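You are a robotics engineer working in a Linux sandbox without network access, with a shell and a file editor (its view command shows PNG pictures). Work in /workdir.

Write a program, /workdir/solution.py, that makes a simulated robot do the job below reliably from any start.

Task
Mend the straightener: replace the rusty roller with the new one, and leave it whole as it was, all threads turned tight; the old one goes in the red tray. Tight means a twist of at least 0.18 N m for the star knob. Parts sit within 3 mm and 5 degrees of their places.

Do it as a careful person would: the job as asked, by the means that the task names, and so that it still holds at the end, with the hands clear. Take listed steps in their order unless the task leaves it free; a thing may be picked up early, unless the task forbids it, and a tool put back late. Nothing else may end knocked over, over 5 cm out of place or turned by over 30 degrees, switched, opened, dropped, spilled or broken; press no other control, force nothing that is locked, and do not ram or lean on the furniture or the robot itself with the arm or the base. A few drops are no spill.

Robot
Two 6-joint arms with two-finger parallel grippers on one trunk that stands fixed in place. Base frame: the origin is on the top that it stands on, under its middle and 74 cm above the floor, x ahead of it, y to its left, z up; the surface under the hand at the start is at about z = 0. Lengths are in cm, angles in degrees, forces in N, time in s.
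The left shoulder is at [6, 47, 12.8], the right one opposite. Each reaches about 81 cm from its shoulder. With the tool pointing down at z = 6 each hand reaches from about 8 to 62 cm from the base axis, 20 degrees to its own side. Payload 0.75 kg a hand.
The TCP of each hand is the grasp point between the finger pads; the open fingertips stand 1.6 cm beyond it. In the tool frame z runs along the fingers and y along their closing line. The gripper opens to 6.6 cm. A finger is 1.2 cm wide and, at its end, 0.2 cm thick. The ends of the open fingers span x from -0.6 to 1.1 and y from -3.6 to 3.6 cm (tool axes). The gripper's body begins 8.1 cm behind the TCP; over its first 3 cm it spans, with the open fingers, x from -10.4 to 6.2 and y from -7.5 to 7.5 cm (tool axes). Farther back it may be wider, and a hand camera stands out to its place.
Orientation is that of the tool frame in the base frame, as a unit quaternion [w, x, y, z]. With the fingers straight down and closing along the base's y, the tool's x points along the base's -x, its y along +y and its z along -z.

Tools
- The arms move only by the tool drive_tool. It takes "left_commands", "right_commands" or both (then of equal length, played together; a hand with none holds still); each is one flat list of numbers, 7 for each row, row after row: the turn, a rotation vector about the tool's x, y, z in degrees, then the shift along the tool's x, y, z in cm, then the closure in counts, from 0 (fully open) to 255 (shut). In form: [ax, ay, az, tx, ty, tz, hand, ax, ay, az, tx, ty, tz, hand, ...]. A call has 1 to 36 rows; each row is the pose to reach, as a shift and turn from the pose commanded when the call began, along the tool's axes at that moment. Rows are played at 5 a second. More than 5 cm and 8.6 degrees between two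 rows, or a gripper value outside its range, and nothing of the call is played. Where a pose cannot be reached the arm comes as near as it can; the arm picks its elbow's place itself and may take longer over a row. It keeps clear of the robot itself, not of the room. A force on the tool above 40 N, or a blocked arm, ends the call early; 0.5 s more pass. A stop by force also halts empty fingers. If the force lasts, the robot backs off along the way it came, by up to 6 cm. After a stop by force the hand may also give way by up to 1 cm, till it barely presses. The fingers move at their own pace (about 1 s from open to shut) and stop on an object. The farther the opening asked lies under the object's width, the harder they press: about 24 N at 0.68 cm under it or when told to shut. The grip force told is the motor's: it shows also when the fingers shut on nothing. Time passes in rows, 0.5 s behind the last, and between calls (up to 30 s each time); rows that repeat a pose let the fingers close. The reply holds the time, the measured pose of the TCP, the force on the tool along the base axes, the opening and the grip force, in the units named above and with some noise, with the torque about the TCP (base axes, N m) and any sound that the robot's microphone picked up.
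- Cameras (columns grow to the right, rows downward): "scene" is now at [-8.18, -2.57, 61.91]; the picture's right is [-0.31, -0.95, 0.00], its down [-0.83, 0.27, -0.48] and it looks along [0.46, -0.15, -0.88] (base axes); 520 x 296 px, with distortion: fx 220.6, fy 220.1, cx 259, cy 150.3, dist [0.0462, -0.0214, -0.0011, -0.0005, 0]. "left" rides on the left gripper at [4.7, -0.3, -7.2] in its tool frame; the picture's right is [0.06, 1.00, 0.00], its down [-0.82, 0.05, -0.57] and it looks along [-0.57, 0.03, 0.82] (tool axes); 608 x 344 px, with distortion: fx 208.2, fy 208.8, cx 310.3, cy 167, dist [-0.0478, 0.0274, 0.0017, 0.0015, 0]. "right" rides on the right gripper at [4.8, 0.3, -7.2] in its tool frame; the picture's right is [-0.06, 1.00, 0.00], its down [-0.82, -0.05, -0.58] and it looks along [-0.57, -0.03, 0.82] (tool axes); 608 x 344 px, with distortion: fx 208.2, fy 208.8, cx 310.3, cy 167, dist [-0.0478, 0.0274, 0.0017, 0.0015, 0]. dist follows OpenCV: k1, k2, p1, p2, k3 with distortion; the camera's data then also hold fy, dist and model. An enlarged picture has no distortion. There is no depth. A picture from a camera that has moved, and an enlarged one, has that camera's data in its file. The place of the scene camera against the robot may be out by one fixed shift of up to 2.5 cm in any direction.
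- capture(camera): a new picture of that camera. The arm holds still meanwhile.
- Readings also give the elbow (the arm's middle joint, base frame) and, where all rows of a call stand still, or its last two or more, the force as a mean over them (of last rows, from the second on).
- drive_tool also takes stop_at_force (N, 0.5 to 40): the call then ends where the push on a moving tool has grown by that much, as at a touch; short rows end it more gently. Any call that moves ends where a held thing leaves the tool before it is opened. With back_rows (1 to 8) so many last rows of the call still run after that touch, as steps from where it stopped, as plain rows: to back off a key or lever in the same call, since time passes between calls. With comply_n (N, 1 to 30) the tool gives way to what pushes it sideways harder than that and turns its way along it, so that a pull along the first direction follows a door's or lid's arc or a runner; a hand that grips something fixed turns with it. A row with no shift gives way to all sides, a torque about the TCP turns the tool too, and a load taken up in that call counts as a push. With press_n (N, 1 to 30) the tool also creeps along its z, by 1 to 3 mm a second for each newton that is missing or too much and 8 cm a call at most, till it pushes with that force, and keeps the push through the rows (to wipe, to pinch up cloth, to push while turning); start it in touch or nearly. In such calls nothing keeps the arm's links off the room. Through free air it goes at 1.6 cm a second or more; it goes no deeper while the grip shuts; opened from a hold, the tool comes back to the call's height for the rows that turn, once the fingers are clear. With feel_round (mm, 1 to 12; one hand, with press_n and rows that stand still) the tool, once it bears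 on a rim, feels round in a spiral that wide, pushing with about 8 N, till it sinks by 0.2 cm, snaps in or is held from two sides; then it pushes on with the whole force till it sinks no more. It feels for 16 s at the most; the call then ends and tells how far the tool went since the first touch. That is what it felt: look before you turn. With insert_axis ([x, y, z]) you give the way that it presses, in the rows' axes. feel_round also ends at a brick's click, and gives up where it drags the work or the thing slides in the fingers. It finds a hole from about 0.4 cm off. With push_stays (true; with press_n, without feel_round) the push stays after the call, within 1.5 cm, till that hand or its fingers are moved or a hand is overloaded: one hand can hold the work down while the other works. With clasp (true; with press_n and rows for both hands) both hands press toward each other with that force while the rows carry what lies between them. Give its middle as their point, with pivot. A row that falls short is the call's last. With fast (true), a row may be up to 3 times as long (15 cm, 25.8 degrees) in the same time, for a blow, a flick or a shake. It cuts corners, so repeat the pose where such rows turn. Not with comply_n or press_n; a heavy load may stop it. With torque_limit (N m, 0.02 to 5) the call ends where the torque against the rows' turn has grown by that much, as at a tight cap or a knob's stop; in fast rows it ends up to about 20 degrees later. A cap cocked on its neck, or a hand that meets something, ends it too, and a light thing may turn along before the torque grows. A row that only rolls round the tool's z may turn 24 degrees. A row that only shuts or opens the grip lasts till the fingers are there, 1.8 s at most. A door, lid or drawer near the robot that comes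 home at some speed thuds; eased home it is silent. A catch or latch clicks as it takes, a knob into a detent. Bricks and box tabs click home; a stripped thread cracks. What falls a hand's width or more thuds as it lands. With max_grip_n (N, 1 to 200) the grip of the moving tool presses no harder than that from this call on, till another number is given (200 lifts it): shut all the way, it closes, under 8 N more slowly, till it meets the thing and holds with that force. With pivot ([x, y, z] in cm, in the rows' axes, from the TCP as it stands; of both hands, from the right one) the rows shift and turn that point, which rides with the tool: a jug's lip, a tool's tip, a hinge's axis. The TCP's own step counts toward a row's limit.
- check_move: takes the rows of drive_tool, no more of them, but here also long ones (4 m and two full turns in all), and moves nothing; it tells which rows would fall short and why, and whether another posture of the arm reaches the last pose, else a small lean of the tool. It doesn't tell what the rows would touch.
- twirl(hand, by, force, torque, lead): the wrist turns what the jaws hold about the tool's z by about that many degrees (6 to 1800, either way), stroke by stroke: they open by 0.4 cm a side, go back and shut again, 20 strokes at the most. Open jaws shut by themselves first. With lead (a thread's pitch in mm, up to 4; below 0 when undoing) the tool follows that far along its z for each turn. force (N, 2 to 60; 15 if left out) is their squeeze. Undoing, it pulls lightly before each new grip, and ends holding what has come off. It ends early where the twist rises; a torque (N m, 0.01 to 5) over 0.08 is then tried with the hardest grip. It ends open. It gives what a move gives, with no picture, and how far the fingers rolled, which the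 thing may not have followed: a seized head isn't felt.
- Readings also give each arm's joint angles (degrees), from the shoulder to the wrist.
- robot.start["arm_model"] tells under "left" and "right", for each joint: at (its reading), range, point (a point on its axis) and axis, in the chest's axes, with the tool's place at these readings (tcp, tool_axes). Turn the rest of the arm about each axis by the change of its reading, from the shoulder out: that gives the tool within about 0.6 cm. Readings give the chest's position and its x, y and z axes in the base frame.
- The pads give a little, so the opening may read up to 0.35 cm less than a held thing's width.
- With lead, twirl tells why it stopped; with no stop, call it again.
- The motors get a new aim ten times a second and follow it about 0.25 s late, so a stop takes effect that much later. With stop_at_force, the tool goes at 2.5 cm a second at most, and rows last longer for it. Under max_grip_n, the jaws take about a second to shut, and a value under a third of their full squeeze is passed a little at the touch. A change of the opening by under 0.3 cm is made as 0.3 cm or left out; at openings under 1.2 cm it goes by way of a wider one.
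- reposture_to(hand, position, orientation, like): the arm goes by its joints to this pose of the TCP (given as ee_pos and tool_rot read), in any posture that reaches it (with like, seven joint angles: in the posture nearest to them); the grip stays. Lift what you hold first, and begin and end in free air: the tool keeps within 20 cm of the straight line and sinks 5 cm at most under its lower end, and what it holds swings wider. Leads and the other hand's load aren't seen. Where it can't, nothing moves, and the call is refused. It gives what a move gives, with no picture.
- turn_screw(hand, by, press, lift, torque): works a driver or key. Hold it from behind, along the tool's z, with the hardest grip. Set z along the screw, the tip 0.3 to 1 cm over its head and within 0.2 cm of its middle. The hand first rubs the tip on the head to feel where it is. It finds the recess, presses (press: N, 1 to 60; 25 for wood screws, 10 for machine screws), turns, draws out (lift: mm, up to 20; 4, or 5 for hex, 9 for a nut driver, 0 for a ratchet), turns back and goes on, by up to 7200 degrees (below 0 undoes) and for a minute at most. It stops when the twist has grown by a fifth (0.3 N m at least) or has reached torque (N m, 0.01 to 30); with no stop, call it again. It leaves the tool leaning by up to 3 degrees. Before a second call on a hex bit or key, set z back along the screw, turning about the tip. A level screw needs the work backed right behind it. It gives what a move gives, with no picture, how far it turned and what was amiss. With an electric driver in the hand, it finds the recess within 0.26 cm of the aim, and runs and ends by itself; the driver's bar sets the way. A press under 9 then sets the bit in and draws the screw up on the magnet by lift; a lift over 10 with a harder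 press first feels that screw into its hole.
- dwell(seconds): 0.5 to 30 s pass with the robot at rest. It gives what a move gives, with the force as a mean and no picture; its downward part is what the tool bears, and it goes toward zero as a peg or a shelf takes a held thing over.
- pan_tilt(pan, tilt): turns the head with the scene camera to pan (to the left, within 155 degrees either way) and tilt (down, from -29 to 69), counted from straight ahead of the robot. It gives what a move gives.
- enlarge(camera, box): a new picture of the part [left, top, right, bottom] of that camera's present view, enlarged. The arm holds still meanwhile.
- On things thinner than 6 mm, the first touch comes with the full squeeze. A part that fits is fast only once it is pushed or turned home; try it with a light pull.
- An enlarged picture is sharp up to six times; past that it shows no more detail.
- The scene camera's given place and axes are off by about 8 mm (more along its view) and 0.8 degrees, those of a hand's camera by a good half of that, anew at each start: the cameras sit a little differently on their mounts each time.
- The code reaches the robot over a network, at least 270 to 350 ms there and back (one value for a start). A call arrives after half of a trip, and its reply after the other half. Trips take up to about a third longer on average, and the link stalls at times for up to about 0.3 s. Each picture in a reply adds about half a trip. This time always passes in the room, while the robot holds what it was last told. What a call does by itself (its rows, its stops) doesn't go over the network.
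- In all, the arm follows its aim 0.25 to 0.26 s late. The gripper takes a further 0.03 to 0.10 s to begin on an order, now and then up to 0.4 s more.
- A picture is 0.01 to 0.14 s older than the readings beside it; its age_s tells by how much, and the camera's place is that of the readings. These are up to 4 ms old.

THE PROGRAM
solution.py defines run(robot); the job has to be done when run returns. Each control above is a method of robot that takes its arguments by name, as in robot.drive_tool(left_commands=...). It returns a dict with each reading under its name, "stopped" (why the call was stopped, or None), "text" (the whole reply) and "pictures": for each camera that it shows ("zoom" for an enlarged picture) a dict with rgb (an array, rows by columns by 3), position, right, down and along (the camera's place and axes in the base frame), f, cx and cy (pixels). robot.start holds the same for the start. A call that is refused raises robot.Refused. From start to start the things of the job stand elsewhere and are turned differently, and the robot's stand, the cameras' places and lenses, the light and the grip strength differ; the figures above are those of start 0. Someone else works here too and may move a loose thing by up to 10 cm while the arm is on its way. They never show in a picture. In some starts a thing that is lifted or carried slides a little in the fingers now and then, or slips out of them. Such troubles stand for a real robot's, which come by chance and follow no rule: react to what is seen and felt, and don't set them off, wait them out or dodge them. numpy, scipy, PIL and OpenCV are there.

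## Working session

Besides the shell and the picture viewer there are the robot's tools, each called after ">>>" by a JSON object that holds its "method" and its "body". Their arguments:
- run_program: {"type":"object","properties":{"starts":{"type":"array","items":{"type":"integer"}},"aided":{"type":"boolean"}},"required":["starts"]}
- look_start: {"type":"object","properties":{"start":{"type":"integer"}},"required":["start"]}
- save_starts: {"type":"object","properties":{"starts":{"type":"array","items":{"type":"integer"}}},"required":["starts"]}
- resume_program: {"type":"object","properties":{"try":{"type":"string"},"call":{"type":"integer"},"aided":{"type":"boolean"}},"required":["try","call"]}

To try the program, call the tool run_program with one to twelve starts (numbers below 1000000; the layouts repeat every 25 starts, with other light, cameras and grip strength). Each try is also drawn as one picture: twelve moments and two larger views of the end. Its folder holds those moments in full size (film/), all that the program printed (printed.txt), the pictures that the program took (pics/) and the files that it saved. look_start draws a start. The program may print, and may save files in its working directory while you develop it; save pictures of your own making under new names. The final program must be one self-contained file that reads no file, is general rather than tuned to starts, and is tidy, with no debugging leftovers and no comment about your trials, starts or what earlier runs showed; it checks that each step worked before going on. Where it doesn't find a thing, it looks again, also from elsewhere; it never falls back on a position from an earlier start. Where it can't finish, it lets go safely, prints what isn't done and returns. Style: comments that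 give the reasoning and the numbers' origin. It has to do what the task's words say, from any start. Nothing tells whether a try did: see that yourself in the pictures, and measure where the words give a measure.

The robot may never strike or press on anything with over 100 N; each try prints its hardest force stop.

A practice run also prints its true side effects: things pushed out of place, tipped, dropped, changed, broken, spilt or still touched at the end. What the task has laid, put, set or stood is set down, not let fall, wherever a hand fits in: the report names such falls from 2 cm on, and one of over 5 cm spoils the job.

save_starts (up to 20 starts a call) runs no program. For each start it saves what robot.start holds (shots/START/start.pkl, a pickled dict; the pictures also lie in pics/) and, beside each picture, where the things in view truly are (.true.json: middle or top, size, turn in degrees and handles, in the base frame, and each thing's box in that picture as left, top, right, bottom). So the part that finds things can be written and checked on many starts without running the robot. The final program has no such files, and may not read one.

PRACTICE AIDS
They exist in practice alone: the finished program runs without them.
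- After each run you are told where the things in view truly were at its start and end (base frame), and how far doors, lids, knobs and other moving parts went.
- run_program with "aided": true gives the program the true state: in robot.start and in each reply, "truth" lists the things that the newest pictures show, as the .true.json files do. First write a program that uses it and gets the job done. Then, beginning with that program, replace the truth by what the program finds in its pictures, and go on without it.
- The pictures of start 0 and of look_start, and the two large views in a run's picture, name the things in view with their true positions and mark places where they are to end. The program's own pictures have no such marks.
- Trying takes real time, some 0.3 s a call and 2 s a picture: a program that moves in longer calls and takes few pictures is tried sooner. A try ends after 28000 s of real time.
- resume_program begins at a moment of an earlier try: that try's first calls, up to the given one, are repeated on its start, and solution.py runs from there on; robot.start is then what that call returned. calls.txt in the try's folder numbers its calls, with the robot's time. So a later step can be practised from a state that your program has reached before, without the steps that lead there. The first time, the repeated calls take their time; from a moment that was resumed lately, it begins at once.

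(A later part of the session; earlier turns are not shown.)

```bash
cd /workdir && cat src/e_bench.py src/f_sight.py
```

```text
# ---------------------------------------------------------------- the bench

class Thing:
    """Something that stands loose. place is its frame; yaws are the turns at which it looks
    different; step is the cell size for searching it, and share how much of its outline must fit."""

    def __init__(self, name, model, yaws, step, share=0.5):
        self.name, self.model, self.yaws, self.step, self.share = name, model, yaws, step, share
        self.corners = np.vstack([solid.corners for _, solid in model.solids])
        self.radius = np.linalg.norm(self.corners[:, :2], axis=1).max()
        self.place = None


class Part(Thing):
    """A thing that is handled.

    The fingers take it so that the point pinch of the tool's frame lies on its axis at
    pinch_height; they then read width. seat is its frame in the straightener, and it comes off its
    pin when raised by travel. held is its frame in the tool's while it is carried.
    """

    def __init__(self, name, model, yaws, step, pinch, pinch_height, width, opening, headings=range(0, 360, 15)):
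        super().__init__(name, model, yaws, step)
        self.pinch, self.pinch_height, self.headings = np.array(pinch), pinch_height, headings
        self.width, self.opening = width, opening
        self.seat, self.travel, self.held = None, 0.0, None

    def belongs(self, pin, height, pin_top):
        self.seat, self.travel = pose((*pin, height)), pin_top - height
        return self

    def grasp(self, place, heading, slant=0):
        """The tool's pose for taking it; slant leans the hand about the fingers' closing line."""
        return (place @ pointing_down(self.pinch_height * UP, heading)
                @ pose(turn=rot([0, slant, 0])) @ pose(-self.pinch))


# The pads' middle lies 0.3 cm toward the camera from the TCP, and that is where parts are taken,
# but for the knobs, which have to be on the wrist's axis. The fingertips end 0.22 cm or more above
# what a part stands on.

def new_knob(name, stud):
    return Part(name, knob_model(), range(0, 60, 10), 0.2, (0, 0, 0.7), 1.5, 3.32, 4.8).belongs(stud, KNOB_SEAT, STUD_TOP)


def new_plate():
    return Part("bridge plate", plate_model(), range(0, 360, 4), 0.5, (0.35, 0, 0.7), 1.75, 1.36, 3.4,
                (90, 270)).belongs((0, 0), PLATE_SEAT, STUD_TOP)


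def new_collar():
    return Part("collar", collar_model(), [0], 0.14, (0.3, 0, 1.2), 0.62, 1.99, 3.4)


def new_roller(name, rusty):
    return Part(name, roller_model(rusty), [0], 0.18, (0.3, 0, 0.7), 1.25, 3.95, 5.4)


class Bench:
    """What is known to stand where, and the room that this leaves for a hand."""

    def __init__(self, arms):
        self.stand = stand_model([arm.chain.shoulder for arm in arms])
        self.straightener, self.open_axle = None, None
        self.leaflet = Thing("leaflet", leaflet_model(), range(-60, 61, 2), 0.7, 0.4)
        self.tray = Thing("red tray", tray_model(), range(-90, 90, 6), 0.5, 0.2)  # its label breaks the outline
        self.knobs = [new_knob(name, stud) for name, stud in zip(("first star knob", "second star knob"), STUDS)]
        self.plate, self.collar = new_plate(), new_collar()
        self.rusty, self.spare = new_roller("rusty roller", True), new_roller("new roller", False)
        self.things = [self.leaflet, self.tray, *self.knobs, self.plate, self.collar, self.rusty, self.spare]

    def shift(self, by):
        self.straightener = by @ self.straightener
        for thing in self.things:
            if thing.place is not None:
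                thing.place = by @ thing.place

    def seat(self, part):
        return self.straightener @ part.seat

    def seated(self, part, slack=0.3):
        """Whether a part is on its pin and down. The task allows 0.3 cm and 5 degrees."""
        if part.place is None or part.seat is None:
            return False
        offset = inverse(self.seat(part)) @ part.place
        return length(offset[:3, 3]) < slack and lean(offset) < 5 and (
            part is not self.plate or abs(bearing(offset[:3, 0])) < 5 and lean(offset) < 1.6)

    def in_tray(self, part):
        x, y, z = carry(inverse(self.tray.place), part.place[:3, 3])
        return abs(x) < 4.5 and abs(y) < 5.5 and z < 2.5

    def model(self, without=None):
        """The straightener as it now is. A seated plate counts to it, for its long, sharp edges."""
        return straightener_model(without is not self.plate and self.seated(self.plate), self.open_axle)

    def loose(self, without=None):
        """Models and frames of the things that the straightener's model does not cover."""
        return [(thing.model, thing.place) for thing in self.things
                if thing.place is not None and thing is not without
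                and not (thing is self.plate and self.seated(thing))]

    def bodies(self, without=None):
        return [(self.model(without), self.straightener), (self.stand, np.eye(4))] + self.loose(without)

    def distance(self, points, without=None):
        return min(model.distance(frame, points) for model, frame in self.bodies(without))

    def room(self, tool, opening, load=None, without=None):
        """The least gap around a hand. Fingers and load are placed by sight and may pass 0.7 cm
        closer than the body, whose shape is known only roughly."""
        body, tips = carry(tool, HAND_BODY), Fingers(opening).points()
        if load:
            outline = np.c_[load.model.edges[0].places, np.zeros(len(load.model.edges[0].places))]
            tips = np.vstack([tips, carry(load.held, np.vstack([load.corners, outline]))])
        return min(self.distance(body, without), self.distance(carry(tool, tips), without) + 0.7)

    def best_pose(self, arm, poses, opening, without, lift):
        """Of tool poses that the arm reaches, also when lifted, the one that is most upright,
        faces outward and has room; None if there is none."""
        def awkwardness(tool):
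            return (180 - lean(tool)) / 6 + abs(wrap(heading_of(tool) - arm.outward(tool))) / 70

        best, lowest = None, np.inf
        for tool in sorted(poses, key=awkwardness):
            if awkwardness(tool) >= lowest:
                break
            room = min(self.room(frame, opening, None, without) for frame in (tool, raised(tool, lift)))
            cost = awkwardness(tool) + 2.5 * max(0, 3 - room)
            if room > 0.3 and cost < lowest and arm.reaches(tool) and arm.reaches(raised(tool, lift)):
                best, lowest = tool, cost
        return best

    def route(self, arm, goal, opening):
        """Poses that lead to goal by a short way with room all along: an A* search through stops
        scattered over the arm's range. Near an end that lies close to something, less room will do."""
        start = arm.tool()
        line = arm.between(start, goal, 1.5)
        stops = [start, goal] + [raised(end, by) for end in (start, goal) for by in (2, 4, 7)]
        for along, swing, span, height, turn, spin in np.random.default_rng(0).random((400, 6)):
            outward = arm.outward(line[int(along * len(line))]) + 24 * swing - 12
            stops.append(pose(arm.place_at(outward, 15 + 40 * span, 6 + 20 * height),
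                              rot_z(80 * spin - 40) @ line[int(turn * len(line))][:3, :3]))
        places, headings = np.array([stop[:3, 3] for stop in stops]), np.array([heading_of(stop) for stop in stops])
        ways = np.linalg.norm(places[:, None] - places, axis=2) + np.abs(wrap(headings[:, None] - headings)) / 6
        ends = [(end[:3, 3], self.room(end, opening, arm.load) - 0.3) for end in (start, goal)]
        reached = cache(lambda k: k < 2 or arm.reaches(stops[k]))

        def clear(frame, room):
            return self.room(frame, opening, arm.load) > min(room, *(own + 0.25 * length(frame[:3, 3] - at) for at, own in ends))

        for room in (2.8, 2.0, 1.2, 0.5):
            queue, done = [(0, 0, [0])], set()
            while queue:
                _, way, path = heappop(queue)
                last = path[-1]
                if last in done or last and not (reached(last) and all(
                        clear(frame, room) for frame in reversed(arm.between(stops[path[-2]], stops[last], 1.5)))):
                    continue
                if last == 1:
                    return [stops[k] for k in path[1:]]
                done.add(last)
                for k in set(range(len(stops))) - done:
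                    heappush(queue, (way + ways[last, k] + ways[k, 1], way + ways[last, k] + 3, path + [k]))
        raise Trouble(f"there is no way through for the {arm.name} hand")

    def free_places(self, arm, part):
        """Places where the part could stand on the bench within easy reach, the nearest first.

        The bench surely extends from the arms' feet to the leaflet. A gap of 3 cm around the part
        lets the fingers in.
        """
        here = arm.tool() @ part.held
        turns = (0, -25, 25, -50, 50, -90, 90) if part is self.plate else (0,)
        places = [pose((x, y, 0), rot_z(bearing(here[:3, 0]) + turn))
                  for x in np.arange(-2, 41, 2) for y in np.arange(-56, 57, 2) for turn in turns]
        places.sort(key=lambda place: apart(place, raised(here, -here[2, 3])))
        outline = np.c_[part.model.edges[0].places, np.full(len(part.model.edges[0].places), 0.5)]
        gap = 1.8 if part is self.plate else 3
        for place in places:
            points = carry(place, outline)
            if 20 < arm.span(place) < 48 and points[:, 0].min() > -5 and self.distance(points) > gap:
                yield place


# ---------------------------------------------------------------- finding things

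class Sight:
    """Keeps the bench's record true to what the cameras show."""

    HEAD_POSES = [(0, 64), (-35, 60), (35, 60), (0, 40)]  # the first takes in all between the arms

    def __init__(self, bench, head):
        self.bench, self.head = bench, head

    def covers(self, eye, bodies):
        to_camera = inverse(eye.camera())
        return eye.covers() + [(model, to_camera @ frame) for model, frame in bodies]

    def find_straightener(self):
        """Find the straightener with the scene camera, whose own place is then reckoned from it."""
        model, head = straightener_model(), self.head
        freedom = [0.6, 0.6, 3, 1.5, 1.5, 2]  # the camera is off by 0.8 degrees and up to 2.5 cm
        for pan, tilt in self.HEAD_POSES:
            head.turn(pan, tilt)
            view, camera = head.look(), head.camera()
            for guess in search(view, camera, model, np.array([20.0, 0, 0]), 36, range(0, 360, 4), 0.6):
                fit = fit_model([view], model, inverse(camera) @ guess, 2, freedom)
                if fit.share > 0.5 and model.has_colour(view, fit.frame):
                    fit = fit_model([view, head.look_at(fit.frame[:3, 3], 13)], model, fit.frame, 0.5, freedom)
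                    seen = levelled(camera @ fit.frame)
                    self.bench.straightener = raised(seen, -seen[2, 3])
                    head.learn(self.bench.straightener @ inverse(fit.frame))
                    return view
        raise Trouble("the straightener is not to be seen")

    def orient(self, arm, view, without=None, afresh=False):
        """Learn the arm's true pose from the straightener in its picture; tells whether it showed.

        From one pose to the next the readings' error changes by a degree and a few millimetres.
        Afresh it may be 6 degrees, and the scene camera's 2.5 cm come on top.
        """
        bench = self.bench
        model = bench.model(without)
        covers = self.covers(arm, bench.bodies(without)[1:] + ([(without.model, without.place)] if without else []))

        def fit_from(place, reach, turn, shift):
            return fit_model([view], model, inverse(arm.camera()) @ place, reach, [turn] * 3 + [shift] * 3,
                             pose(carry(inverse(place), arm.tool()[:3, 3])), covers)

        if afresh:
            yaws = bearing(bench.straightener[:3, 0]) + np.arange(-10, 11, 2)
            places = search(view, arm.camera(), model, bench.straightener[:3, 3], 7, yaws, 0.4, arm.covers())
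            places += [bench.straightener @ pose((0, along, 0)) for along in (-2.5, 0, 2.5)]
            fits = [fit_from(place, 7, 3, 1.5) for place in places]
        else:
            fits = [fit_from(bench.straightener, 2.5, 1, 0.4)]
            if fits[0].share < 0.7:
                fits.append(fit_from(bench.straightener, 6, 1.5, 0.6))
        fit = max(fits, key=lambda fit: fit.count)
        if fit.count > 100 and fit.share > 0.52:
            arm.learn(bench.straightener @ inverse(fit.frame))
            return True
        return False

    def recognises(self, eye, thing, view, fit, covers):
        """Whether a fit shows enough of the thing, in its colour, and not inside something else."""
        body = carry(eye.camera() @ fit.frame, thing.model.tint.points) - 0.3 * UP
        return (fit.share > thing.share and fit.count > 20 and thing.model.has_colour(view, fit.frame, covers)
                and self.bench.distance(body, thing) > -0.1)

    def guesses(self, eye, thing, view, covers, radius, heights):
        """Frames at which to try the thing: near its last known place, then all around. A wide
        search is repeated around each hit, where other edges of the thing may be on the skyline."""
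        def near(centre, radius, count):
            return search(view, eye.camera(), thing.model, centre, radius, thing.yaws, thing.step, covers, count)

        if thing.place is None:
            centre, radius = self.bench.straightener[:2, 3], 45
        else:
            centre = thing.place[:2, 3]
            yield from near(thing.place[:3, 3], 1.2, 1)
        for height in heights:
            for rough in near(np.r_[centre, height], radius, 3):
                yield from near(rough[:3, 3], 6 * thing.step, 1)

    def spot(self, eye, thing, view, radius=14, heights=(0,)):
        """Look for a thing in a picture and note its place; tells whether it was found."""
        covers = self.covers(eye, self.bench.bodies(thing))
        # From afar the size of a thing says little about its height, and its outline about its tilt.
        freedom = [0.3, 0.3, 4, 1, 1, 0.2] if eye is self.head else [3, 3, 4, 1, 1, 0.6]
        for guess in self.guesses(eye, thing, view, covers, radius, heights):
            guess = inverse(eye.camera()) @ guess
            reach = np.degrees(2.5 * thing.step / length(guess[:3, 3]))
            fit = fit_model([view], thing.model, guess, reach, freedom, covers=covers)
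            if thing.radius < 3 and fit.share > 0.35 and thing.model.has_colour(view, fit.frame, covers):
                close = eye.look_at(carry(fit.frame, UP), thing.radius + 1)
                fit = fit_model([close], thing.model, fit.frame, reach / 2, freedom, covers=covers)
            if self.recognises(eye, thing, view, fit, covers):
                thing.place = eye.camera() @ fit.frame
                return True
        return False

    def inspect(self, arm, view=None):
        """Measure how the part sits in the fingers. It can slide and swing between the pads, but
        they keep it centred and square across."""
        part = arm.load
        to_camera = inverse(arm.mount)
        if part.radius < 3:
            view = arm.look_at(carry(to_camera @ part.held, UP), part.radius + 0.9)
        view = view or arm.look()
        knob = part in self.bench.knobs  # a knob's lobes may stand anyhow
        best = None
        for slide in ((0, 0, 0), (0, 0, 0.5), (0.5, 0, 0), (-0.5, 0, 0), (0, 0, 1), (0, 0, -0.5)):
            for yaw in part.yaws if knob else [0]:
                held = pose(slide) @ turned(part.held, yaw)
                fit = fit_model([view], part.model, to_camera @ held, 4, [1, 8, 10 if knob else 2, 0.5, 0.2, 0.5],
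                                inverse(held) @ pose(part.pinch), [arm.fingers()])
                if best is None or fit.count > best.count:
                    best = fit
            if best.share > 0.7:
                break
        if best.share < 0.45:
            return False
        part.held = arm.mount @ best.frame
        return True

    def find_rusty(self, eye, view):
        """With the plate off, note on which axle the rusty roller sits, with its collar."""
        bench = self.bench

        def rust(axle):
            frame = inverse(eye.camera()) @ bench.straightener @ pose((*axle, ROLLER_SEAT))
            return bench.rusty.model.colour_share(view, frame, self.covers(eye, bench.bodies()))

        axle = max(AXLES, key=rust)
        if rust(axle) < 0.65:
            return False
        bench.open_axle = axle
        for part, height in ((bench.rusty, ROLLER_SEAT), (bench.spare, ROLLER_SEAT), (bench.collar, COLLAR_SEAT)):
            part.belongs(axle, height, AXLE_TOP)
        bench.rusty.place, bench.collar.place = bench.seat(bench.rusty), bench.seat(bench.collar)
        return True
```

```bash
cd /workdir && cat src/g_hands.py src/h_job.py
```

```text
# ---------------------------------------------------------------- handling parts

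class Hands:
    """Takes parts up and puts them down, one arm at a time while the other rests."""

    HOVER = 5.0  # the hand looks from this far above a grasp; it also lifts a roller off its axle

    def __init__(self, bench, sight, arms):
        self.bench, self.sight, self.arms = bench, sight, arms
        self.oriented = set()

    def nearest(self, *frames):
        return min(self.arms, key=lambda arm: max(arm.span(frame) for frame in frames))

    def withdraw(self, but=None):
        for arm in self.arms:
            if arm is not but and length(arm.tool()[:3, 3] - arm.rest[:3, 3]) > 6:
                self.follow(arm, arm.rest)

    def travel(self, arm, goal, opening=None):
        self.withdraw(but=arm)
        self.follow(arm, goal, opening)

    def follow(self, arm, goal, opening=None):
        if opening:
            arm.set_opening(opening)
        route = self.bench.route(arm, goal, max(opening or 0, arm.reading("grip_width")))
        arm.recall(goal)
        if not arm.move(*route):
            raise Mishap("the hand met something on its way")

    def viewpoint(self, arm, frame, height, headings=range(0, 360, 30)):
        """A tool pose from which the camera looks down on a place, or None."""
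        poses = [pointing_down(np.r_[frame[:2, 3], height], heading) @ pose(turn=rot([0, slant, 0]))
                 for heading in headings for slant in (0, -15, -30, 15)]
        return self.bench.best_pose(arm, poses, arm.FULL_OPENING, None, 0)

    def acquaint(self, arm):
        """Before an arm's first work: find its camera's mount, and its error against the straightener."""
        if arm in self.oriented:
            return
        bench, calibrated = self.bench, arm.calibrate()
        stud = min((bench.seat(knob) for knob in bench.knobs), key=arm.span)
        inward = bearing(bench.straightener[:2, 3] - stud[:2, 3])
        for height, turn in ((16, 0), (20, 20), (14, -20), (24, 0)):
            self.travel(arm, pointing_down(np.r_[stud[:2, 3], height], inward + turn))
            calibrated = calibrated or arm.calibrate()
            if calibrated and self.sight.orient(arm, arm.look(), afresh=True):
                break
        else:
            raise Trouble(f"the {arm.name} hand's camera does not make out the straightener")
        if not self.oriented:
            # The arm knows where it is better than the scene camera does, so all is moved to suit it.
            shift = pose(np.r_[arm.read_tool()[:2, 3] - arm.tool()[:2, 3], 0])
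            bench.shift(shift)
            for eye in (arm, self.sight.head):
                eye.learn(shift @ eye.camera())
        self.oriented.add(arm)

    def glance(self, arm, thing, heights=(0,)):
        view = arm.look()
        self.sight.orient(arm, view, thing)
        return self.sight.spot(arm, thing, view, heights=heights)

    def locate(self, arm, thing):
        """Find a thing near where it was: from where the hand is, from higher up and from other
        sides, and then with the scene camera. A fallen part may lie on the straightener."""
        heights = (0, BASE_TOP, COLLAR_SEAT, KNOB_SEAT) if isinstance(thing, Part) else (0,)
        if self.glance(arm, thing, heights):
            return
        outward = arm.outward(thing.place)
        for turn in (0, 110, -110):
            goal = self.viewpoint(arm, thing.place, 17, outward + turn + np.array([0, -25, 25]))
            if goal is not None:
                self.travel(arm, goal)
                if self.glance(arm, thing, heights):
                    return
        self.travel(arm, arm.rest)
        self.survey(thing, heights)

    def survey(self, thing, heights=(0,)):
        head = self.sight.head
        for pan, tilt in self.sight.HEAD_POSES:
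            head.turn(pan, tilt)
            wide = head.look()
            centre = self.bench.straightener if thing.place is None else thing.place
            close = head.look_at(carry(inverse(head.camera()), centre[:3, 3]), 18)
            if self.sight.spot(head, thing, close, 18, heights) or self.sight.spot(head, thing, wide, 45):
                return
        raise Trouble(f"the {thing.name} is not to be found")

    def stance(self, part):
        """The frame by which a part is grasped: level, and for a round one with no turn."""
        place = self.bench.seat(part) if self.bench.seated(part) else part.place
        return levelled(place) if part is self.bench.plate else pose(place[:3, 3])

    def surround(self, arm, part):
        """Bring the open fingers around a part, following it if it has been moved."""
        headings = part.headings
        if part is self.bench.plate:  # it cannot be turned round in the hand, and has to go back on
            seat = self.bench.seat(part)
            headings = [min(headings, key=lambda heading: abs(wrap(heading + bearing(seat[:3, 0]) - arm.outward(seat))))]
        for _ in range(5):
            stance = self.stance(part)
            slants = (0,) if part in self.bench.knobs and self.bench.seated(part) else (0, -10, 10, -20, 20, -30, 30)
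            grasp = self.bench.best_pose(arm, [part.grasp(stance, heading, slant) for heading in headings
                                               for slant in slants], part.opening, part, self.HOVER)
            if grasp is None:
                raise Trouble(f"the hand does not get at the {part.name}")
            self.travel(arm, raised(grasp, self.HOVER), part.opening)
            self.locate(arm, part)
            grasp = self.stance(part) @ inverse(stance) @ grasp
            miss = arm.miss(raised(grasp, self.HOVER))
            if length(miss[3:]) < 1.6 and length(miss[:3]) < 8:
                if not arm.move(raised(grasp, 3), grasp, stride=1.2, stop_at_force=25):
                    raise Mishap("the fingers met something")
                arm.settle(grasp, part.pinch, yaw=0.6 if part is self.bench.plate else 3)
                return grasp
        raise Mishap(f"the {part.name} does not stay where it was seen")

    def clasp(self, arm, part):
        arm.grip(0)
        if not arm.holds(part):
            raise Mishap(f"the fingers missed the {part.name}")

    def lift(self, arm, part):
        """Raise a clasped part straight up, off its pin if it is on one."""
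        part.held = inverse(arm.tool()) @ part.place
        height = (part.travel if self.bench.seated(part, 1.2) else 0) + 1.5
        arm.load, part.place = part, None
        if not arm.move(raised(arm.tool(), height), stride=0.6):
            raise Mishap(f"the {part.name} sticks")
        self.sight.inspect(arm)

    def placing(self, arm, place, lift):
        """A tool pose that puts the held part at a place; a round part may have any turn there."""
        part = arm.load
        spins = (0,) if part is self.bench.plate else range(0, 360, 15)
        return self.bench.best_pose(arm, [turned(place, spin) @ inverse(part.held) for spin in spins],
                                    part.opening, part, lift)

    def lower(self, arm, goal, beyond):
        """Lower the hand to goal and then by steps up to beyond cm farther, until it is borne.
        Each step that it does not follow adds some 10 N; friction alone shows as 5 N at most."""
        for depth in np.arange(0, beyond + 0.01, 0.3):
            aim = raised(goal, -depth)
            stopped = not arm.move(aim, stride=0.6, touching=True, stop_at_force=25)
            if stopped or arm.miss(aim)[5] < -0.22 or arm.reading("contact_force")[2] > 12:
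                return

    def release(self, arm, part):
        arm.ease()
        part.place = arm.tool() @ part.held
        arm.grip(part.opening)
        arm.move(raised(arm.tool(), self.HOVER), stride=1.5)

    def set_down(self, arm, goal):
        self.travel(arm, raised(goal, 1.5))
        self.lower(arm, raised(goal, 0.2), 1.5)
        self.release(arm, arm.load)

    def park(self, arm):
        """Stand the held part on a free spot of the bench."""
        for place in self.bench.free_places(arm, arm.load):
            goal = self.placing(arm, place, self.HOVER)
            if goal is not None and self.bench.room(goal, arm.load.opening) > 2.8:
                return self.set_down(arm, goal)
        raise Trouble(f"there is no room for the {arm.load.name}")

    def put_in_tray(self, arm):
        tray = self.bench.tray
        for _ in range(4):
            floor = raised(levelled(tray.place), TRAY_FLOOR)
            goal = self.placing(arm, floor, 7)
            if goal is None:
                raise Trouble("the hand does not get into the tray")
            self.travel(arm, raised(goal, 15))  # from lower down the near wall is out of the picture
            self.locate(arm, tray)
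            if length(tray.place[:2, 3] - floor[:2, 3]) < 1.2:
                return self.set_down(arm, goal)
        raise Mishap("the tray does not stay where it was seen")

    def line_up(self, arm, goal):
        """Hold the part just above its pin, by sight of both; gives the tool's pose for the seat."""
        part = arm.load
        self.travel(arm, raised(goal, part.travel + 1.5))
        view = arm.look()
        if not self.sight.inspect(arm, view):
            raise Mishap(f"the {part.name} sits askew in the fingers")
        if part is not self.bench.plate:
            self.sight.orient(arm, view)
        seat = self.bench.seat(part)
        if part is not self.bench.plate:
            seat = pose(seat[:3, 3], levelled(arm.tool() @ part.held)[:3, :3])
        return seat @ inverse(part.held)

    def put_on(self, arm):
        """Slide the held part down over its pin."""
        part = arm.load
        goal = self.placing(arm, self.bench.seat(part), self.HOVER)
        if goal is None:
            raise Trouble(f"the hand does not get the {part.name} to its place")
        # A hole takes its pin from 0.2 cm off. If two tries by sight fail, it is sought round about.
        for offset in [(0, 0), (0, 0), *circle((0, 0), 0.25, 6)[0]]:
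            goal = shifted(self.line_up(arm, goal), (*offset, 0))
            above = raised(goal, part.travel + 0.3)
            arm.move(above, stride=0.8)
            arm.settle(above, part.held[:3, 3], tilt=0.5, yaw=0.2 if part is self.bench.plate else 3)
            # 0.55 cm down the pin shows whether it has entered, and costs 20 N if it has not.
            entered = raised(goal, part.travel - 0.55)
            arm.move(entered, stride=0.3, touching=True)
            if arm.miss(entered)[5] > -0.3:
                self.lower(arm, goal, 0.6)
                self.sight.inspect(arm)
                part.place = shifted(arm.tool() @ part.held, (*np.negative(offset), 0))
                if self.bench.seated(part):
                    return self.release(arm, part)
                part.place = None
            arm.move(raised(arm.tool(), above[2, 3] + 1 - arm.tool()[2, 3]), stride=0.6)
        raise Trouble(f"the {part.name} does not go onto its place")

    def recover(self, arm, part):
        """After a mishap: get the hand up, and note where a lost part must have fallen."""
        if arm.load and not arm.holds(part):
            part.place = pose(np.r_[(arm.tool() @ part.held)[:2, 3], 0], levelled(arm.tool() @ part.held)[:3, :3])
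            arm.load = None
        if not arm.load:
            arm.grip(max(part.opening, arm.reading("grip_width")))
        arm.move(raised(arm.tool(), max(1, 12 - arm.tool()[2, 3])), stride=1.0)


# ---------------------------------------------------------------- the knobs' threads

class Threads:
    """Turns the knobs in strokes of the wrist, letting go to turn back."""

    PITCH = 0.125  # an M8 thread
    FULL_TURN = 2016  # degrees, for the 0.7 cm by which a stud reaches into its knob
    CLEAR = 4.5  # an opening that clears the lobes
    TWIST = 0.28  # N m: the task's 0.18, and 0.1 for the noise of the reading

    def __init__(self, bench, sight, hands):
        self.bench, self.sight, self.hands = bench, sight, hands
        self.tight = set()

    def sweep(self, arm, knob):
        """The longest range of headings through which the hand can turn over the knob."""
        seat = pose(self.bench.seat(knob)[:3, 3])
        headings = arm.outward(seat) + np.arange(-150, 151, 15)  # the wrist rolls 175 degrees either way
        clear = [self.bench.room(knob.grasp(seat, heading), knob.opening, None, knob) > 1 for heading in headings]
        run = max((list(group) for free, group in groupby(zip(clear, headings), key=lambda pair: pair[0]) if free),
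                  key=len, default=[])
        if len(run) < 5:
            raise Trouble(f"there is no room to turn the {knob.name}")
        return run[0][1], run[-1][1]

    def swing(self, arm, heading):
        outward = arm.outward(arm.tool())
        arm.roll(heading - outward - wrap(heading_of(arm.tool()) - outward))

    def regrip(self, arm, knob, heading, undone):
        """Take the knob anew at a heading, when it has been undone by so many degrees."""
        arm.grip(self.CLEAR)
        self.swing(arm, heading)
        knob.place = raised(self.bench.seat(knob), self.PITCH * np.clip(undone, 0, self.FULL_TURN) / 360)
        arm.settle(knob.grasp(pose(knob.place[:3, 3]), heading), knob.pinch, across=0.1, height=0.2, tilt=1, yaw=6)
        self.hands.clasp(arm, knob)

    def comes_off(self, arm):
        """Pull lightly. A free knob comes along for the 6 N or less of the arm's own friction;
        on its thread it holds against 15 to 30 N, and the hand gives 0.3 cm at the most."""
        start = arm.tool()
        for height in (0.75, 1.1, 1.4):
            arm.move(raised(start, height), touching=True)
            if arm.reading("contact_force")[2] < -11:
                break
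            if arm.tool()[2, 3] - start[2, 3] > 0.5:
                return True
        arm.ease()
        return False

    def unscrew(self, arm, knob):
        """With the fingers around the knob, turn it until it is free in them."""
        self.tight.discard(knob)
        low, high = self.sweep(arm, knob)
        undone = (knob.place[2, 3] - self.bench.seat(knob)[2, 3]) / self.PITCH * 360
        undone = undone if undone > 700 else 0
        while undone < 2 * self.FULL_TURN:
            self.regrip(arm, knob, low, undone)
            arm.roll(high - low, self.PITCH * (high - low) / 360)
            undone += high - low
            if undone > self.FULL_TURN - 360 and self.comes_off(arm):
                knob.place = pose(carry(arm.tool(), knob.pinch) - knob.pinch_height * UP)
                return
        raise Trouble(f"the {knob.name} does not come off")

    def screw_on(self, arm):
        knob = arm.load
        low, high = self.sweep(arm, knob)
        seat = self.bench.seat(knob)
        goal = self.hands.placing(arm, seat, self.hands.HOVER)
        for _ in range(5):
            self.hands.line_up(arm, goal)
            self.swing(arm, high)
            start = pose(seat[:3, 3], levelled(arm.tool() @ knob.held)[:3, :3]) @ inverse(knob.held)
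            above = raised(start, knob.travel + 0.3)
            arm.move(above, stride=0.8)
            arm.settle(above, knob.held[:3, 3])
            self.hands.lower(arm, raised(start, knob.travel - 0.1), 0.6)
            arm.roll(low - high, -0.1, pace=15, torque_limit=0.15)
            if not self.comes_off(arm):
                return self.run_down(arm, knob, low, high)
        raise Trouble(f"the {knob.name} does not take the thread")

    def run_down(self, arm, knob, low, high):
        """Turn the knob, which has been on its thread for a stroke at most, until it is tight."""
        frictions = []
        for undone in np.arange(self.FULL_TURN - (high - low), -self.FULL_TURN, low - high):
            self.regrip(arm, knob, high, undone)
            if not arm.roll(low - high, -self.PITCH * (high - low) / 360, pace=15, torque_limit=0.1):
                frictions.append(arm.twist())
            elif self.tighten(arm, knob, high, undone, np.median(frictions or 0.15)):
                return
        raise Trouble(f"the {knob.name} does not get tight")

    def tighten(self, arm, knob, heading, undone, friction):
        """Turn on in steps of 3 degrees, about 0.07 N m each, until the wrist gives enough twist
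        beyond its own friction. The pads hold best at some point within a lobe's 60 degrees."""
        self.regrip(arm, knob, heading, undone)
        for _ in range(25):
            arm.roll(-3)
            if arm.twist() - friction > self.TWIST:
                self.tight.add(knob)
                arm.grip(self.CLEAR)
                arm.move(raised(arm.tool(), self.hands.HOVER), stride=1.5)
                return True
        return False

    def fastened(self, knob):
        return knob in self.tight and self.bench.seated(knob)


# ---------------------------------------------------------------- the job

class Job:
    def __init__(self, robot):
        link = Link(robot)
        self.arms = [Arm(link, side) for side in ("right", "left")]
        self.bench = Bench(self.arms)
        self.sight = Sight(self.bench, Head(link))
        self.hands = Hands(self.bench, self.sight, self.arms)
        self.threads = Threads(self.bench, self.sight, self.hands)

    def look_around(self):
        bench, sight = self.bench, self.sight
        view = sight.find_straightener()
        for part in (bench.plate, *bench.knobs):
            part.place = bench.seat(part)
        for thing in (bench.leaflet, bench.tray, bench.spare):
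            if not sight.spot(sight.head, thing, view):
                self.hands.survey(thing)
        for arm in self.arms:  # a hand may begin 1 cm from the leaflet, which leans away from it
            if bench.room(arm.tool(), arm.FULL_OPENING) < 6:
                arm.move(raised(arm.tool(), 8))

    def bring(self, arm, part, put, arrived):
        """Take a part, put it somewhere and look whether it has arrived; after a mishap, again."""
        hands = self.hands
        hands.acquaint(arm)
        for _ in range(6):
            try:
                if not arm.load:
                    hands.surround(arm, part)
                    if part in self.bench.knobs and self.bench.seated(part, 0.9):
                        self.threads.unscrew(arm, part)
                    else:
                        hands.clasp(arm, part)
                    hands.lift(arm, part)
                put(arm)
            except Mishap as mishap:
                print(f"Trying again: {mishap}.")
                hands.recover(arm, part)
            if not arm.load:
                hands.locate(arm, part)
                if arrived(part):
                    return
        raise Trouble(f"the {part.name} did not get to its place")

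    def take_off(self, part):
        self.bring(self.hands.nearest(part.place), part, self.hands.park, lambda part: part.place[2, 3] < 1)

    def put_back(self, part):
        self.bring(self.hands.nearest(part.place, self.bench.seat(part)), part, self.hands.put_on, self.bench.seated)

    def fasten(self, knob):
        self.bring(self.hands.nearest(self.bench.seat(knob)), knob, self.threads.screw_on, self.threads.fastened)

    def find_rusty(self):
        bench = self.bench
        arm = self.hands.nearest(bench.straightener)
        for height in (15, 20, 12):
            self.hands.travel(arm, self.hands.viewpoint(arm, bench.straightener, height), arm.FULL_OPENING)
            view = arm.look()
            if self.sight.orient(arm, view) and self.sight.find_rusty(arm, view):
                return
        raise Trouble("no roller looks rusty")

    def discard_rusty(self):
        bench = self.bench
        self.bring(self.hands.nearest(bench.rusty.place, bench.tray.place), bench.rusty, self.hands.put_in_tray, bench.in_tray)

    def check_tray(self):
        bench = self.bench
        self.hands.withdraw()
        self.hands.survey(bench.tray)
        self.hands.survey(bench.rusty, (TRAY_FLOOR, 0))
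        if not bench.in_tray(bench.rusty):
            self.discard_rusty()

    def steps(self):
        bench = self.bench
        first, second = bench.knobs
        return [("find the things", self.look_around),
                ("take off the second knob", lambda: self.take_off(second)),
                ("take off the first knob", lambda: self.take_off(first)),
                ("take off the bridge plate", lambda: self.take_off(bench.plate)),
                ("find the rusty roller", self.find_rusty),
                ("take off its collar", lambda: self.take_off(bench.collar)),
                ("put the rusty roller in the red tray", self.discard_rusty),
                ("put on the new roller", lambda: self.put_back(bench.spare)),
                ("put back the collar", lambda: self.put_back(bench.collar)),
                ("put back the bridge plate", lambda: self.put_back(bench.plate)),
                ("screw on the first knob", lambda: self.fasten(first)),
                ("screw on the second knob", lambda: self.fasten(second)),
                ("see that the rusty roller is still in the tray", self.check_tray)]
```

```bash
cd /workdir && cat drop.py e2.py dev.py tmp/d2.py tmp/replay.py tmp/st.py tmp/dry.py tmp/ed.py; ls runs
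```

```text
# dev only: let go of the load in the middle of a carry
_DROP={'arm':None}
_drive=Arm.drive
def _dropping(self,rows,**k):
    d=_DROP.get('at')
    if d is not None and self.load and self.load.name==_DROP['part'] and _DROP.get('armed') and not k:
        R=np.array(rows,float).reshape(-1,7);T=self.read_tool()
        far=np.array([length((T[:3,:3]@r[3:6])[:2]) for r in R])
        if far.max()>d:
            i=int(np.argmax(far>d));R=R[:i+3];R[max(i-1,0):,6]=max(0,round(255*(1-(self.load.width+1.0)/6.6)));_DROP['at']=None
            P('DROP',self.load.name,'at',carry(T,R[i,3:6]));rows=R.ravel()
    return _drive(self,rows,**k)
Arm.drive=_dropping
_follow=Hands.follow
def _fol(self,arm,*a,**k):
    _DROP['armed']=True
    try: return _follow(self,arm,*a,**k)
    finally: _DROP['armed']=False
Hands.follow=_fol
def plan_drop(part,distance): _DROP.update(part=part.name,at=distance)
def seed_of(robot): return int(robot.start['pictures']['scene']['rgb'].astype(np.int64).sum()%100000)

# dev only: let go of the load in the middle of a carry
_DROP={'arm':None}
_drive=Arm.drive
def _dropping(self,rows,**k):
    d=_DROP.get('at')
    if d is not None and self.load and self.load.name==_DROP['part'] and _DROP.get('armed') and not k:
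        R=np.array(rows,float).reshape(-1,7);T=self.read_tool()
        far=np.array([length((T[:3,:3]@r[3:6])[:2]) for r in R])
        if far.max()>d:
            i=int(np.argmax(far>d));R=R[:i+3];R[max(i-1,0):,6]=max(0,round(255*(1-(self.load.width+1.0)/6.6)));_DROP['at']=None
            P('DROP',self.load.name,'at',carry(T,R[i,3:6]));rows=R.ravel()
    return _drive(self,rows,**k)
Arm.drive=_dropping
_follow=Hands.follow
def _fol(self,arm,*a,**k):
    _DROP['armed']=True
    try: return _follow(self,arm,*a,**k)
    finally: _DROP['armed']=False
Hands.follow=_fol
def plan_drop(part,distance): _DROP.update(part=part.name,at=distance)
def seed_of(robot): return int(robot.start['pictures']['scene']['rgb'].astype(np.int64).sum()%100000)

def run(robot):
    job=Job(robot);b,h=job.bench,job.hands;rng=np.random.default_rng(seed_of(robot));out=[]
    def drop(part,put,arm=None):
        arm=arm or h.nearest(part.place);h.acquaint(arm);h.surround(arm,part)
        if part in b.knobs: job.threads.unscrew(arm,part)
        else: h.clasp(arm,part)
        h.lift(arm,part);d=rng.uniform(2,7);plan_drop(part,d)
        try: put(arm);P('no drop');return
        except Mishap: h.recover(arm,part)
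        guess=part.place;k0=len(_LOG)
        arm.look();h.travel(arm,arm.rest);hd=job.sight.head;hd.look();hd.look_at(carry(inverse(hd.camera()),guess[:3,3]),18)
        my=-10 if abs(M0+10)<2 else -5
        D=b.straightener@pose((-14,-my,0))
        name={'collar':'brass collar'}.get(part.name,'star knob' if 'knob' in part.name else part.name)
        hd.look()
        c=[t for t in _S['truth'] if t['name']==name and abs(t['yaw']+90)+t['tilt']>0.5 and not any(length(np.subtract(t['centre'],o))<.5 for o in done)]
        if not c: P('RESULT',part.name,'unseen');print(part.name,'unseen');out.append((part.name,None));return
        t=min(c,key=lambda t:length(carry(D,t['centre'])[:2]-guess[:2,3]));done.append(t['centre'])
        c=carry(D,t['centre']);part.place=pose((c[0],c[1],max(0,c[2]-1.2)),rot_z(t['yaw']+90))
        P('RESULT',part.name,round(d,1),t['centre'],t['yaw'],t['tilt'],'from',guess[:2,3]);print(part.name,round(d,1),t['centre'],t['yaw'],t['tilt'],'rolled',round(length(c[:2]-guess[:2,3])))
        arm=h.nearest(part.place)
        for height in ((17,) if part is b.plate else (17,9+part.place[2,3])):
            g=h.viewpoint(arm,part.place,height)
            if g is None: continue
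            h.travel(arm,g,5.4);v=arm.look();job.sight.orient(arm,v,part);k=len(_LOG)
            if part is not b.plate: arm.look_at(carry(inverse(arm.camera()),c),3)
            out.append((part.name,t,k0,k,arm.name,arm.camera(),arm.mount,D,guess))
        return t
    try:
        done=[];job.look_around();M0=[t for t in _S['truth'] if t['name']=='bridge plate'][0]['centre'][1] if any(t['name']=='bridge plate' for t in _S['truth']) else b.straightener[1,3]
        drop(b.knobs[1],h.park);drop(b.knobs[0],h.park);t=drop(b.plate,h.park)
        if t and t['centre'][2]>4.5 and t['tilt']<25: job.take_off(b.plate)
        job.find_rusty();drop(b.collar,h.park);drop(b.rusty,h.put_in_tray,job.arms[1]);drop(b.spare,h.put_on)
    except Exception as e:
        P(_tb.format_exc());print('FAILED',repr(e))
    _dump(robot);_pk.dump(out,open('drops.pkl','wb'))
import sys,pickle,json,glob,os
sys.path.insert(0,'/workdir')
for _f in sorted(glob.glob('/workdir/src/[a-j]_*.py')): exec(compile(open(_f).read(),_f,'exec'))
np.set_printoptions(precision=2,suppress=True,linewidth=170)
def save(f,im): cv2.imwrite(f,np.ascontiguousarray(im[...,::-1]))
def shot(s): return pickle.load(open(f'/workdir/shots/{s}/start.pkl','rb'))
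def truth(s):
    d={}
    for x in json.load(open(f'/workdir/shots/{s}/pics/000_scene.true.json'))['things']: d.setdefault(x['name'],x)
    return d
def rd_tool(o,h):
    q=o[h+'_tool_rot'];return pose(o[h+'_ee_pos'],Rotation.from_quat([*q[1:],q[0]]).as_matrix())
def overlay(v,model,frame,covers=(),sc=1,im=None,shade=False):
    if im is None: im=cv2.resize(v.rgb,None,fx=sc,fy=sc,interpolation=cv2.INTER_CUBIC)
    if shade:
        yy,xx=np.mgrid[0:v.size[1]:6,0:v.size[0]:6];u=np.c_[xx.ravel(),yy.ravel()].astype(float);X=rays(v,u)*30
        for m,f in covers:
            for a in u[m.hides(f,X)]: cv2.circle(im,(int(a[0]*sc),int(a[1]*sc)),0,(0,128,255),-1)
    for view,pts,ac,hits,found,span in match_edges([v],model,frame,.2,covers):
        u=v.project(carry(frame,pts));e=np.abs(((u-hits)*ac).sum(1))
        for a,o,ee in zip(u,found,e): cv2.circle(im,tuple(np.round((a+.5)*sc-.5).astype(int).tolist()),1 if sc>1 or v.focal[0]>400 else 0,(0,255,0) if o and ee<1 else (255,0,0),-1)
    return im
def rays(v,u):
    K=np.array([[v.focal[0],0,v.centre[0]],[0,v.focal[1],v.centre[1]],[0,0,1]])
    n=cv2.undistortPoints(np.asarray(u,float).reshape(-1,1,2),K,v.dist).reshape(-1,2);return np.c_[n,np.ones(len(n))]
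def rect(v,C,z,x0,x1,y0,y1,ppc=50,grid=1):
    ys=y1-np.arange(int(round((y1-y0)*ppc)))/ppc;xs=x1-np.arange(int(round((x1-x0)*ppc)))/ppc
    Y,X=np.meshgrid(ys,xs);im=v.sample(v.rgb,v.project(carry(C,np.stack([X,Y,0*X+z],-1))))
    if grid:
        o=im.copy()
        for x in np.arange(np.ceil(x0),x1,grid): r=int(round((x1-x)*ppc));cv2.line(o,(0,r),(im.shape[1],r),(0,255,255),1);cv2.putText(im,f'{x:g}',(0,r-2),0,.35,(255,0,255))
        for y in np.arange(np.ceil(y0),y1,grid): c=int(round((y1-y)*ppc));cv2.line(o,(c,0),(c,im.shape[0]),(0,255,255),1);cv2.putText(im,f'{y:g}',(c+2,10),0,.35,(255,0,255))
        im=cv2.addWeighted(im,.75,o,.25,0)
    return im
def tile(ims,cols):
    h=max(i.shape[0] for i in ims);w=max(i.shape[1] for i in ims);W=np.zeros((h*((len(ims)+cols-1)//cols),w*cols,3),np.uint8)
    for k,i in enumerate(ims): W[(k//cols)*h:(k//cols)*h+i.shape[0],(k%cols)*w:(k%cols)*w+i.shape[1]]=i
    return W
def pic(path):
    d=json.load(open(path[:-4]+'.json'));d['rgb']=cv2.imread(path)[...,::-1].copy();return View(d)
exec(open('/workdir/tmp/replay.py').read())
import time
SH={'knob':(knob_shape(),1.05),'collar':(collar_shape(),.5),'rusty':(roller_shape(True),1),'new':(roller_shape(False),1)}
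def attitudes(sym):
    out=[]
    for tilt,n in ((0,1),(45,8),(90,12),(135,8),(180,1)):
        if sym and tilt>90: break
        for a in np.arange(n)*360/n:
            if sym and tilt==90 and a>=180: continue
            for spin in ((0,) if sym else (0,30)): out.append(rot_z(a)@rot([0,tilt,0])@rot_z(spin))
    return out
ims=[];rng=np.random.default_rng(0)
for s in (62,64,65,69):
    start,log,P=replay(f'015_start{s}');D=pickle.load(open(f'runs/015_start{s}/drops.pkl','rb'))
    for d in D:
        if d[1] is None or d[0]=='bridge plate': continue
        name,t,k0,k,arm,cam,mount,DD,guess=d
        key=[q for q in SH if q in name][0];m,h=SH[key];v=P[k+1]['view'];c=carry(DD,t['centre'])
        if s in(64,65) and key=='knob' and t['tilt']<5: continue
        c0=c+rng.normal(0,[.25,.25,.6]);t0=time.time()
        reach=np.degrees(.6/length(c0-cam[:3,3]))
        fits=[fit_model([v],m,inverse(cam)@pose(c0,A)@pose((0,0,-h)),reach,[20,20,20,1,1,1],pose((0,0,h))) for A in attitudes(key!='knob')]
        sc=lambda f:f.count*(2-1/max(f.share,.01))
        fits.sort(key=lambda f:-sc(f));f=fits[0];W=cam@f.frame
        other=[g for g in fits if abs((cam@g.frame)[:3,2]@W[:3,2])<.94 or (key=='knob' and (cam@g.frame)[:3,2]@W[:3,2]<0)]
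        print(s,name[:10],t['tilt'],'->',round(lean(W)),carry(W,(0,0,h))-c,f.count,round(f.share,2),'next',[(g.count,round(g.share,2),round(lean(cam@g.frame))) for g in other[:1]],round(time.time()-t0,1))
        im=overlay(v,m,f.frame)[:,132:476].copy();ims.append(cv2.resize(im,(200,200),interpolation=cv2.INTER_AREA))
save('tmp/o.png',tile(ims,8))
# rebuild per-picture state from a log
exec(open('/workdir/dev.py').read())
def replay(run):
    start,log=pickle.load(open(f'/workdir/runs/{run}/log.pkl','rb'))
    out=[];rd=start
    for k,(n,kw,o) in enumerate(log):
        if 'left_ee_pos' in o: rd=o
        if n in('capture','enlarge'):
            h=kw['camera'];p=o['pictures']['zoom' if n=='enlarge' else h]
            out.append(dict(k=k+1,hand=h,view=View(p),rd=rd,truth=o.get('truth'),zoom=n=='enlarge'))
    return start,log,{d['k']:d for d in out}
class FakeRobot:
    def __init__(s,start): s.start=start
def arms_of(start,P):
    link=Link(FakeRobot(start));arms={}
    for h in('right','left'):
        a=Arm(link,h);vs=[d['view'] for d in P.values() if d['hand']==h][:2]
        if len(vs)==2:
            link.readings=[d for d in P.values() if d['hand']==h][0]['rd']
            m,f=a.fingers();r=fit_model([a.first_view],m,f,9,[.5]*6);fi=fit_model(vs,m,r.frame,1.5,[.5]*6);a.mount=inverse(fi.frame)
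        link.readings=start;arms[h]=a
    return link,arms
exec(open('/workdir/tmp/replay.py').read())
class ReplayRobot:
    def __init__(s,start,log): s.start,s.log,s.k=start,log,0
    def enlarge(s,camera,box):
        n,kw,o=s.log[s.k]
        if n!='enlarge': raise KeyError('no zoom')
        s.k+=1;return o
def restore(run):
    start,log,P=replay(run);S=pickle.load(open(f'/workdir/runs/{run}/states.pkl','rb'))
    rb=ReplayRobot(start,log);job=Job(rb);b=job.bench;T={t.name:t for t in b.things};eyes={e.name:e for e in job.arms+[job.sight.head]}
    def at(st):
        rb.k=st['k'];link=job.arms[0].link
        link.readings=[o for n,kw,o in [(0,0,start)]+log[:st['k']] if 'left_ee_pos' in o][-1]
        b.straightener,b.open_axle=st['M'],st['open']
        for n,d in st['things'].items(): T[n].__dict__.update(d)
        e=eyes[st['eye']];e.__dict__.update(st['e'])
        if st['eye']!='scene': e.load=T[st['load']] if st['load'] else None
        a=[T[x[1]] if isinstance(x,tuple) and x[0]=='thing' else P[x[1]+1]['view'] if isinstance(x,tuple) and x[0]=='view' else x for x in st['a']]
        return e,a,st['kw']
    return job,S,at,P
exec(open('/workdir/dev.py').read())
import time,copy
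class Kin:
    def __init__(s,n):
        s.start=shot(n);s.r={k:v for k,v in s.start.items() if k!='pictures'};s.ch={h:Chain(s.start,h) for h in('left','right')}
        s.T={h:rd_tool(s.start,h) for h in s.ch};s.q={h:s.ch[h].home.copy() for h in s.ch};s.t=0;s.job=None;s.minroom=(9,None);s.block=False
    def drive_tool(s,**k):
        h='left' if 'left_commands' in k else 'right';rows=np.array(k[h+'_commands']).reshape(-1,7);assert len(rows)<=36
        prev=np.eye(4);T0=s.T[h];arm=[a for a in s.job.arms if a.name==h][0]
        for r in rows:
            P=pose(r[3:6],rot(r[:3]));d=inverse(prev)@P;rv=rot_vector(d[:3,:3])
            assert length(d[:3,3])<=5 and (length(rv)<=8.6 or (length(rv[:2])<.01 and length(rv)<=24)),(d,rv);prev=P
            s.T[h]=T0@P;s.q[h]=s.ch[h].solve(s.T[h],s.q[h]);e=length(s.ch[h].forward(s.q[h])[0][:3,3]-s.T[h][:3,3])
            if e>.1 or (s.q[h]<s.ch[h].limits[:,0]).any() or (s.q[h]>s.ch[h].limits[:,1]).any(): print('   OUT OF REACH',h,s.T[h][:3,3],s.q[h])
            b=s.job.bench
            if b.straightener is not None:
                rm=b.distance(carry(s.T[h],HAND_BODY))
                if rm<s.minroom[0]: s.minroom=(round(rm,2),s.step,s.T[h][:3,3].round(1))
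        s.t+=len(rows)*.2+.9;q=Rotation.from_matrix(s.T[h][:3,:3]).as_quat()
        s.r=dict(s.r,stopped=None);s.r[h+'_ee_pos']=s.T[h][:3,3];s.r[h+'_tool_rot']=[q[3],*q[:3]];s.r[h+'_joint angles']=np.insert(s.q[h],2,0)
        w=6.6*(1-rows[-1,6]/255);s.r[h+'_grip_width']=w if w>.1 else s.cur.width
        return s.r
Arm.PLAY=np.zeros(6)+1e-6
def dry(n,move=None):
    R=Kin(n);job=Job(R);R.job=job;b=job.bench;t=truth(n)
    if 'leaflet' not in t: t['leaflet']=dict(centre={14:(44,-7.5),15:(41,1.2),16:(37.3,-2.5)}[n],yaw={14:-5,15:-11,16:-2}[n])
    def look_around():
        b.straightener=pose((14,t['bridge plate']['centre'][1],0))
        for p in(b.plate,*b.knobs):p.place=b.seat(p)
        b.leaflet.place=pose((*t['leaflet']['centre'][:2],0),rot_z(wrap(t['leaflet']['yaw'],90)));b.tray.place=pose((*t['red tray']['top'][:2],0));b.spare.place=pose((*t['new roller']['centre'][:2],0))
    job.look_around=look_around
    for a in job.arms: a.look=lambda:None;a.calibrate=lambda:True
    job.sight.orient=lambda *a,**k:True;job.sight.inspect=lambda *a,**k:True
    def spot(eye,thing,*a,**k):
        if isinstance(thing,Part) and thing.place[2,3]<0: thing.place=pose((*thing.place[:2,3],0),thing.place[:3,:3])
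        if isinstance(thing,Part) and thing.seat is not None and b.seated(thing,1.): thing.place=b.seat(thing)
        return True
    job.sight.spot=spot
    def fr(*a):
        b.open_axle=AXLES[0]
        for part,height in((b.rusty,ROLLER_SEAT),(b.spare,ROLLER_SEAT),(b.collar,COLLAR_SEAT)): part.belongs(AXLES[0],height,AXLE_TOP)
        b.rusty.place,b.collar.place=b.seat(b.rusty),b.seat(b.collar);return True
    job.sight.find_rusty=fr
    H=job.hands;cl=H.clasp;notes=[]
    def clasp(arm,part):
        R.cur=part;cl(arm,part);T=arm.tool()
        if part not in b.knobs or not b.seated(part,1): notes.append(f'{part.name[:5]}@{part.place[:2,3].round()} h{wrap(heading_of(T)):.0f} s{180-lean(T):.0f}')
    H.clasp=clasp;H.lower=lambda arm,goal,beyond: arm.move(goal,stride=.6)
    st={'n':0}
    def co(arm): return arm.load is None
    job.threads.comes_off=co
    def rd(arm,knob,lo,hi): notes.append(f'sweep{hi-lo:.0f}');arm.grip(4.5);knob.place=b.seat(knob);arm.move(raised(arm.tool(),5))
    job.threads.run_down=rd
    t0=time.time()
    for name,f in job.steps():
        R.step=name;f()
    print(n,f'{R.t:.0f}s cpu{time.time()-t0:.0f}',R.minroom,'|',' '.join(notes))
if __name__=='__main__':
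    for n in map(int,sys.argv[1:]): dry(n)
def sub(f,a,b):
    f='/workdir/'+f;s=open(f).read();assert s.count(a)==1,(f,a,s.count(a));open(f,'w').write(s.replace(a,b))
002_start1
004_start0
005_start0
006_start0
007_start0
008_start1
009_start1
010_start1
010_start4
011_start1
011_start13
011_start4
011_start6
012_start25
012_start26
012_start27
012_start28
012_start29
012_start30
012_start31
012_start32
012_start33
012_start34
012_start35
012_start36
013_start37
013_start39
013_start40
013_start41
013_start42
013_start43
013_start44
013_start45
013_start46
013_start47
013_start48
013_start49
014_start50
014_start51
014_start52
014_start53
014_start54
014_start55
014_start56
014_start57
014_start58
014_start59
014_start60
014_start61
015_start62
015_start63
015_start64
015_start65
015_start66
015_start67
015_start68
015_start69
```

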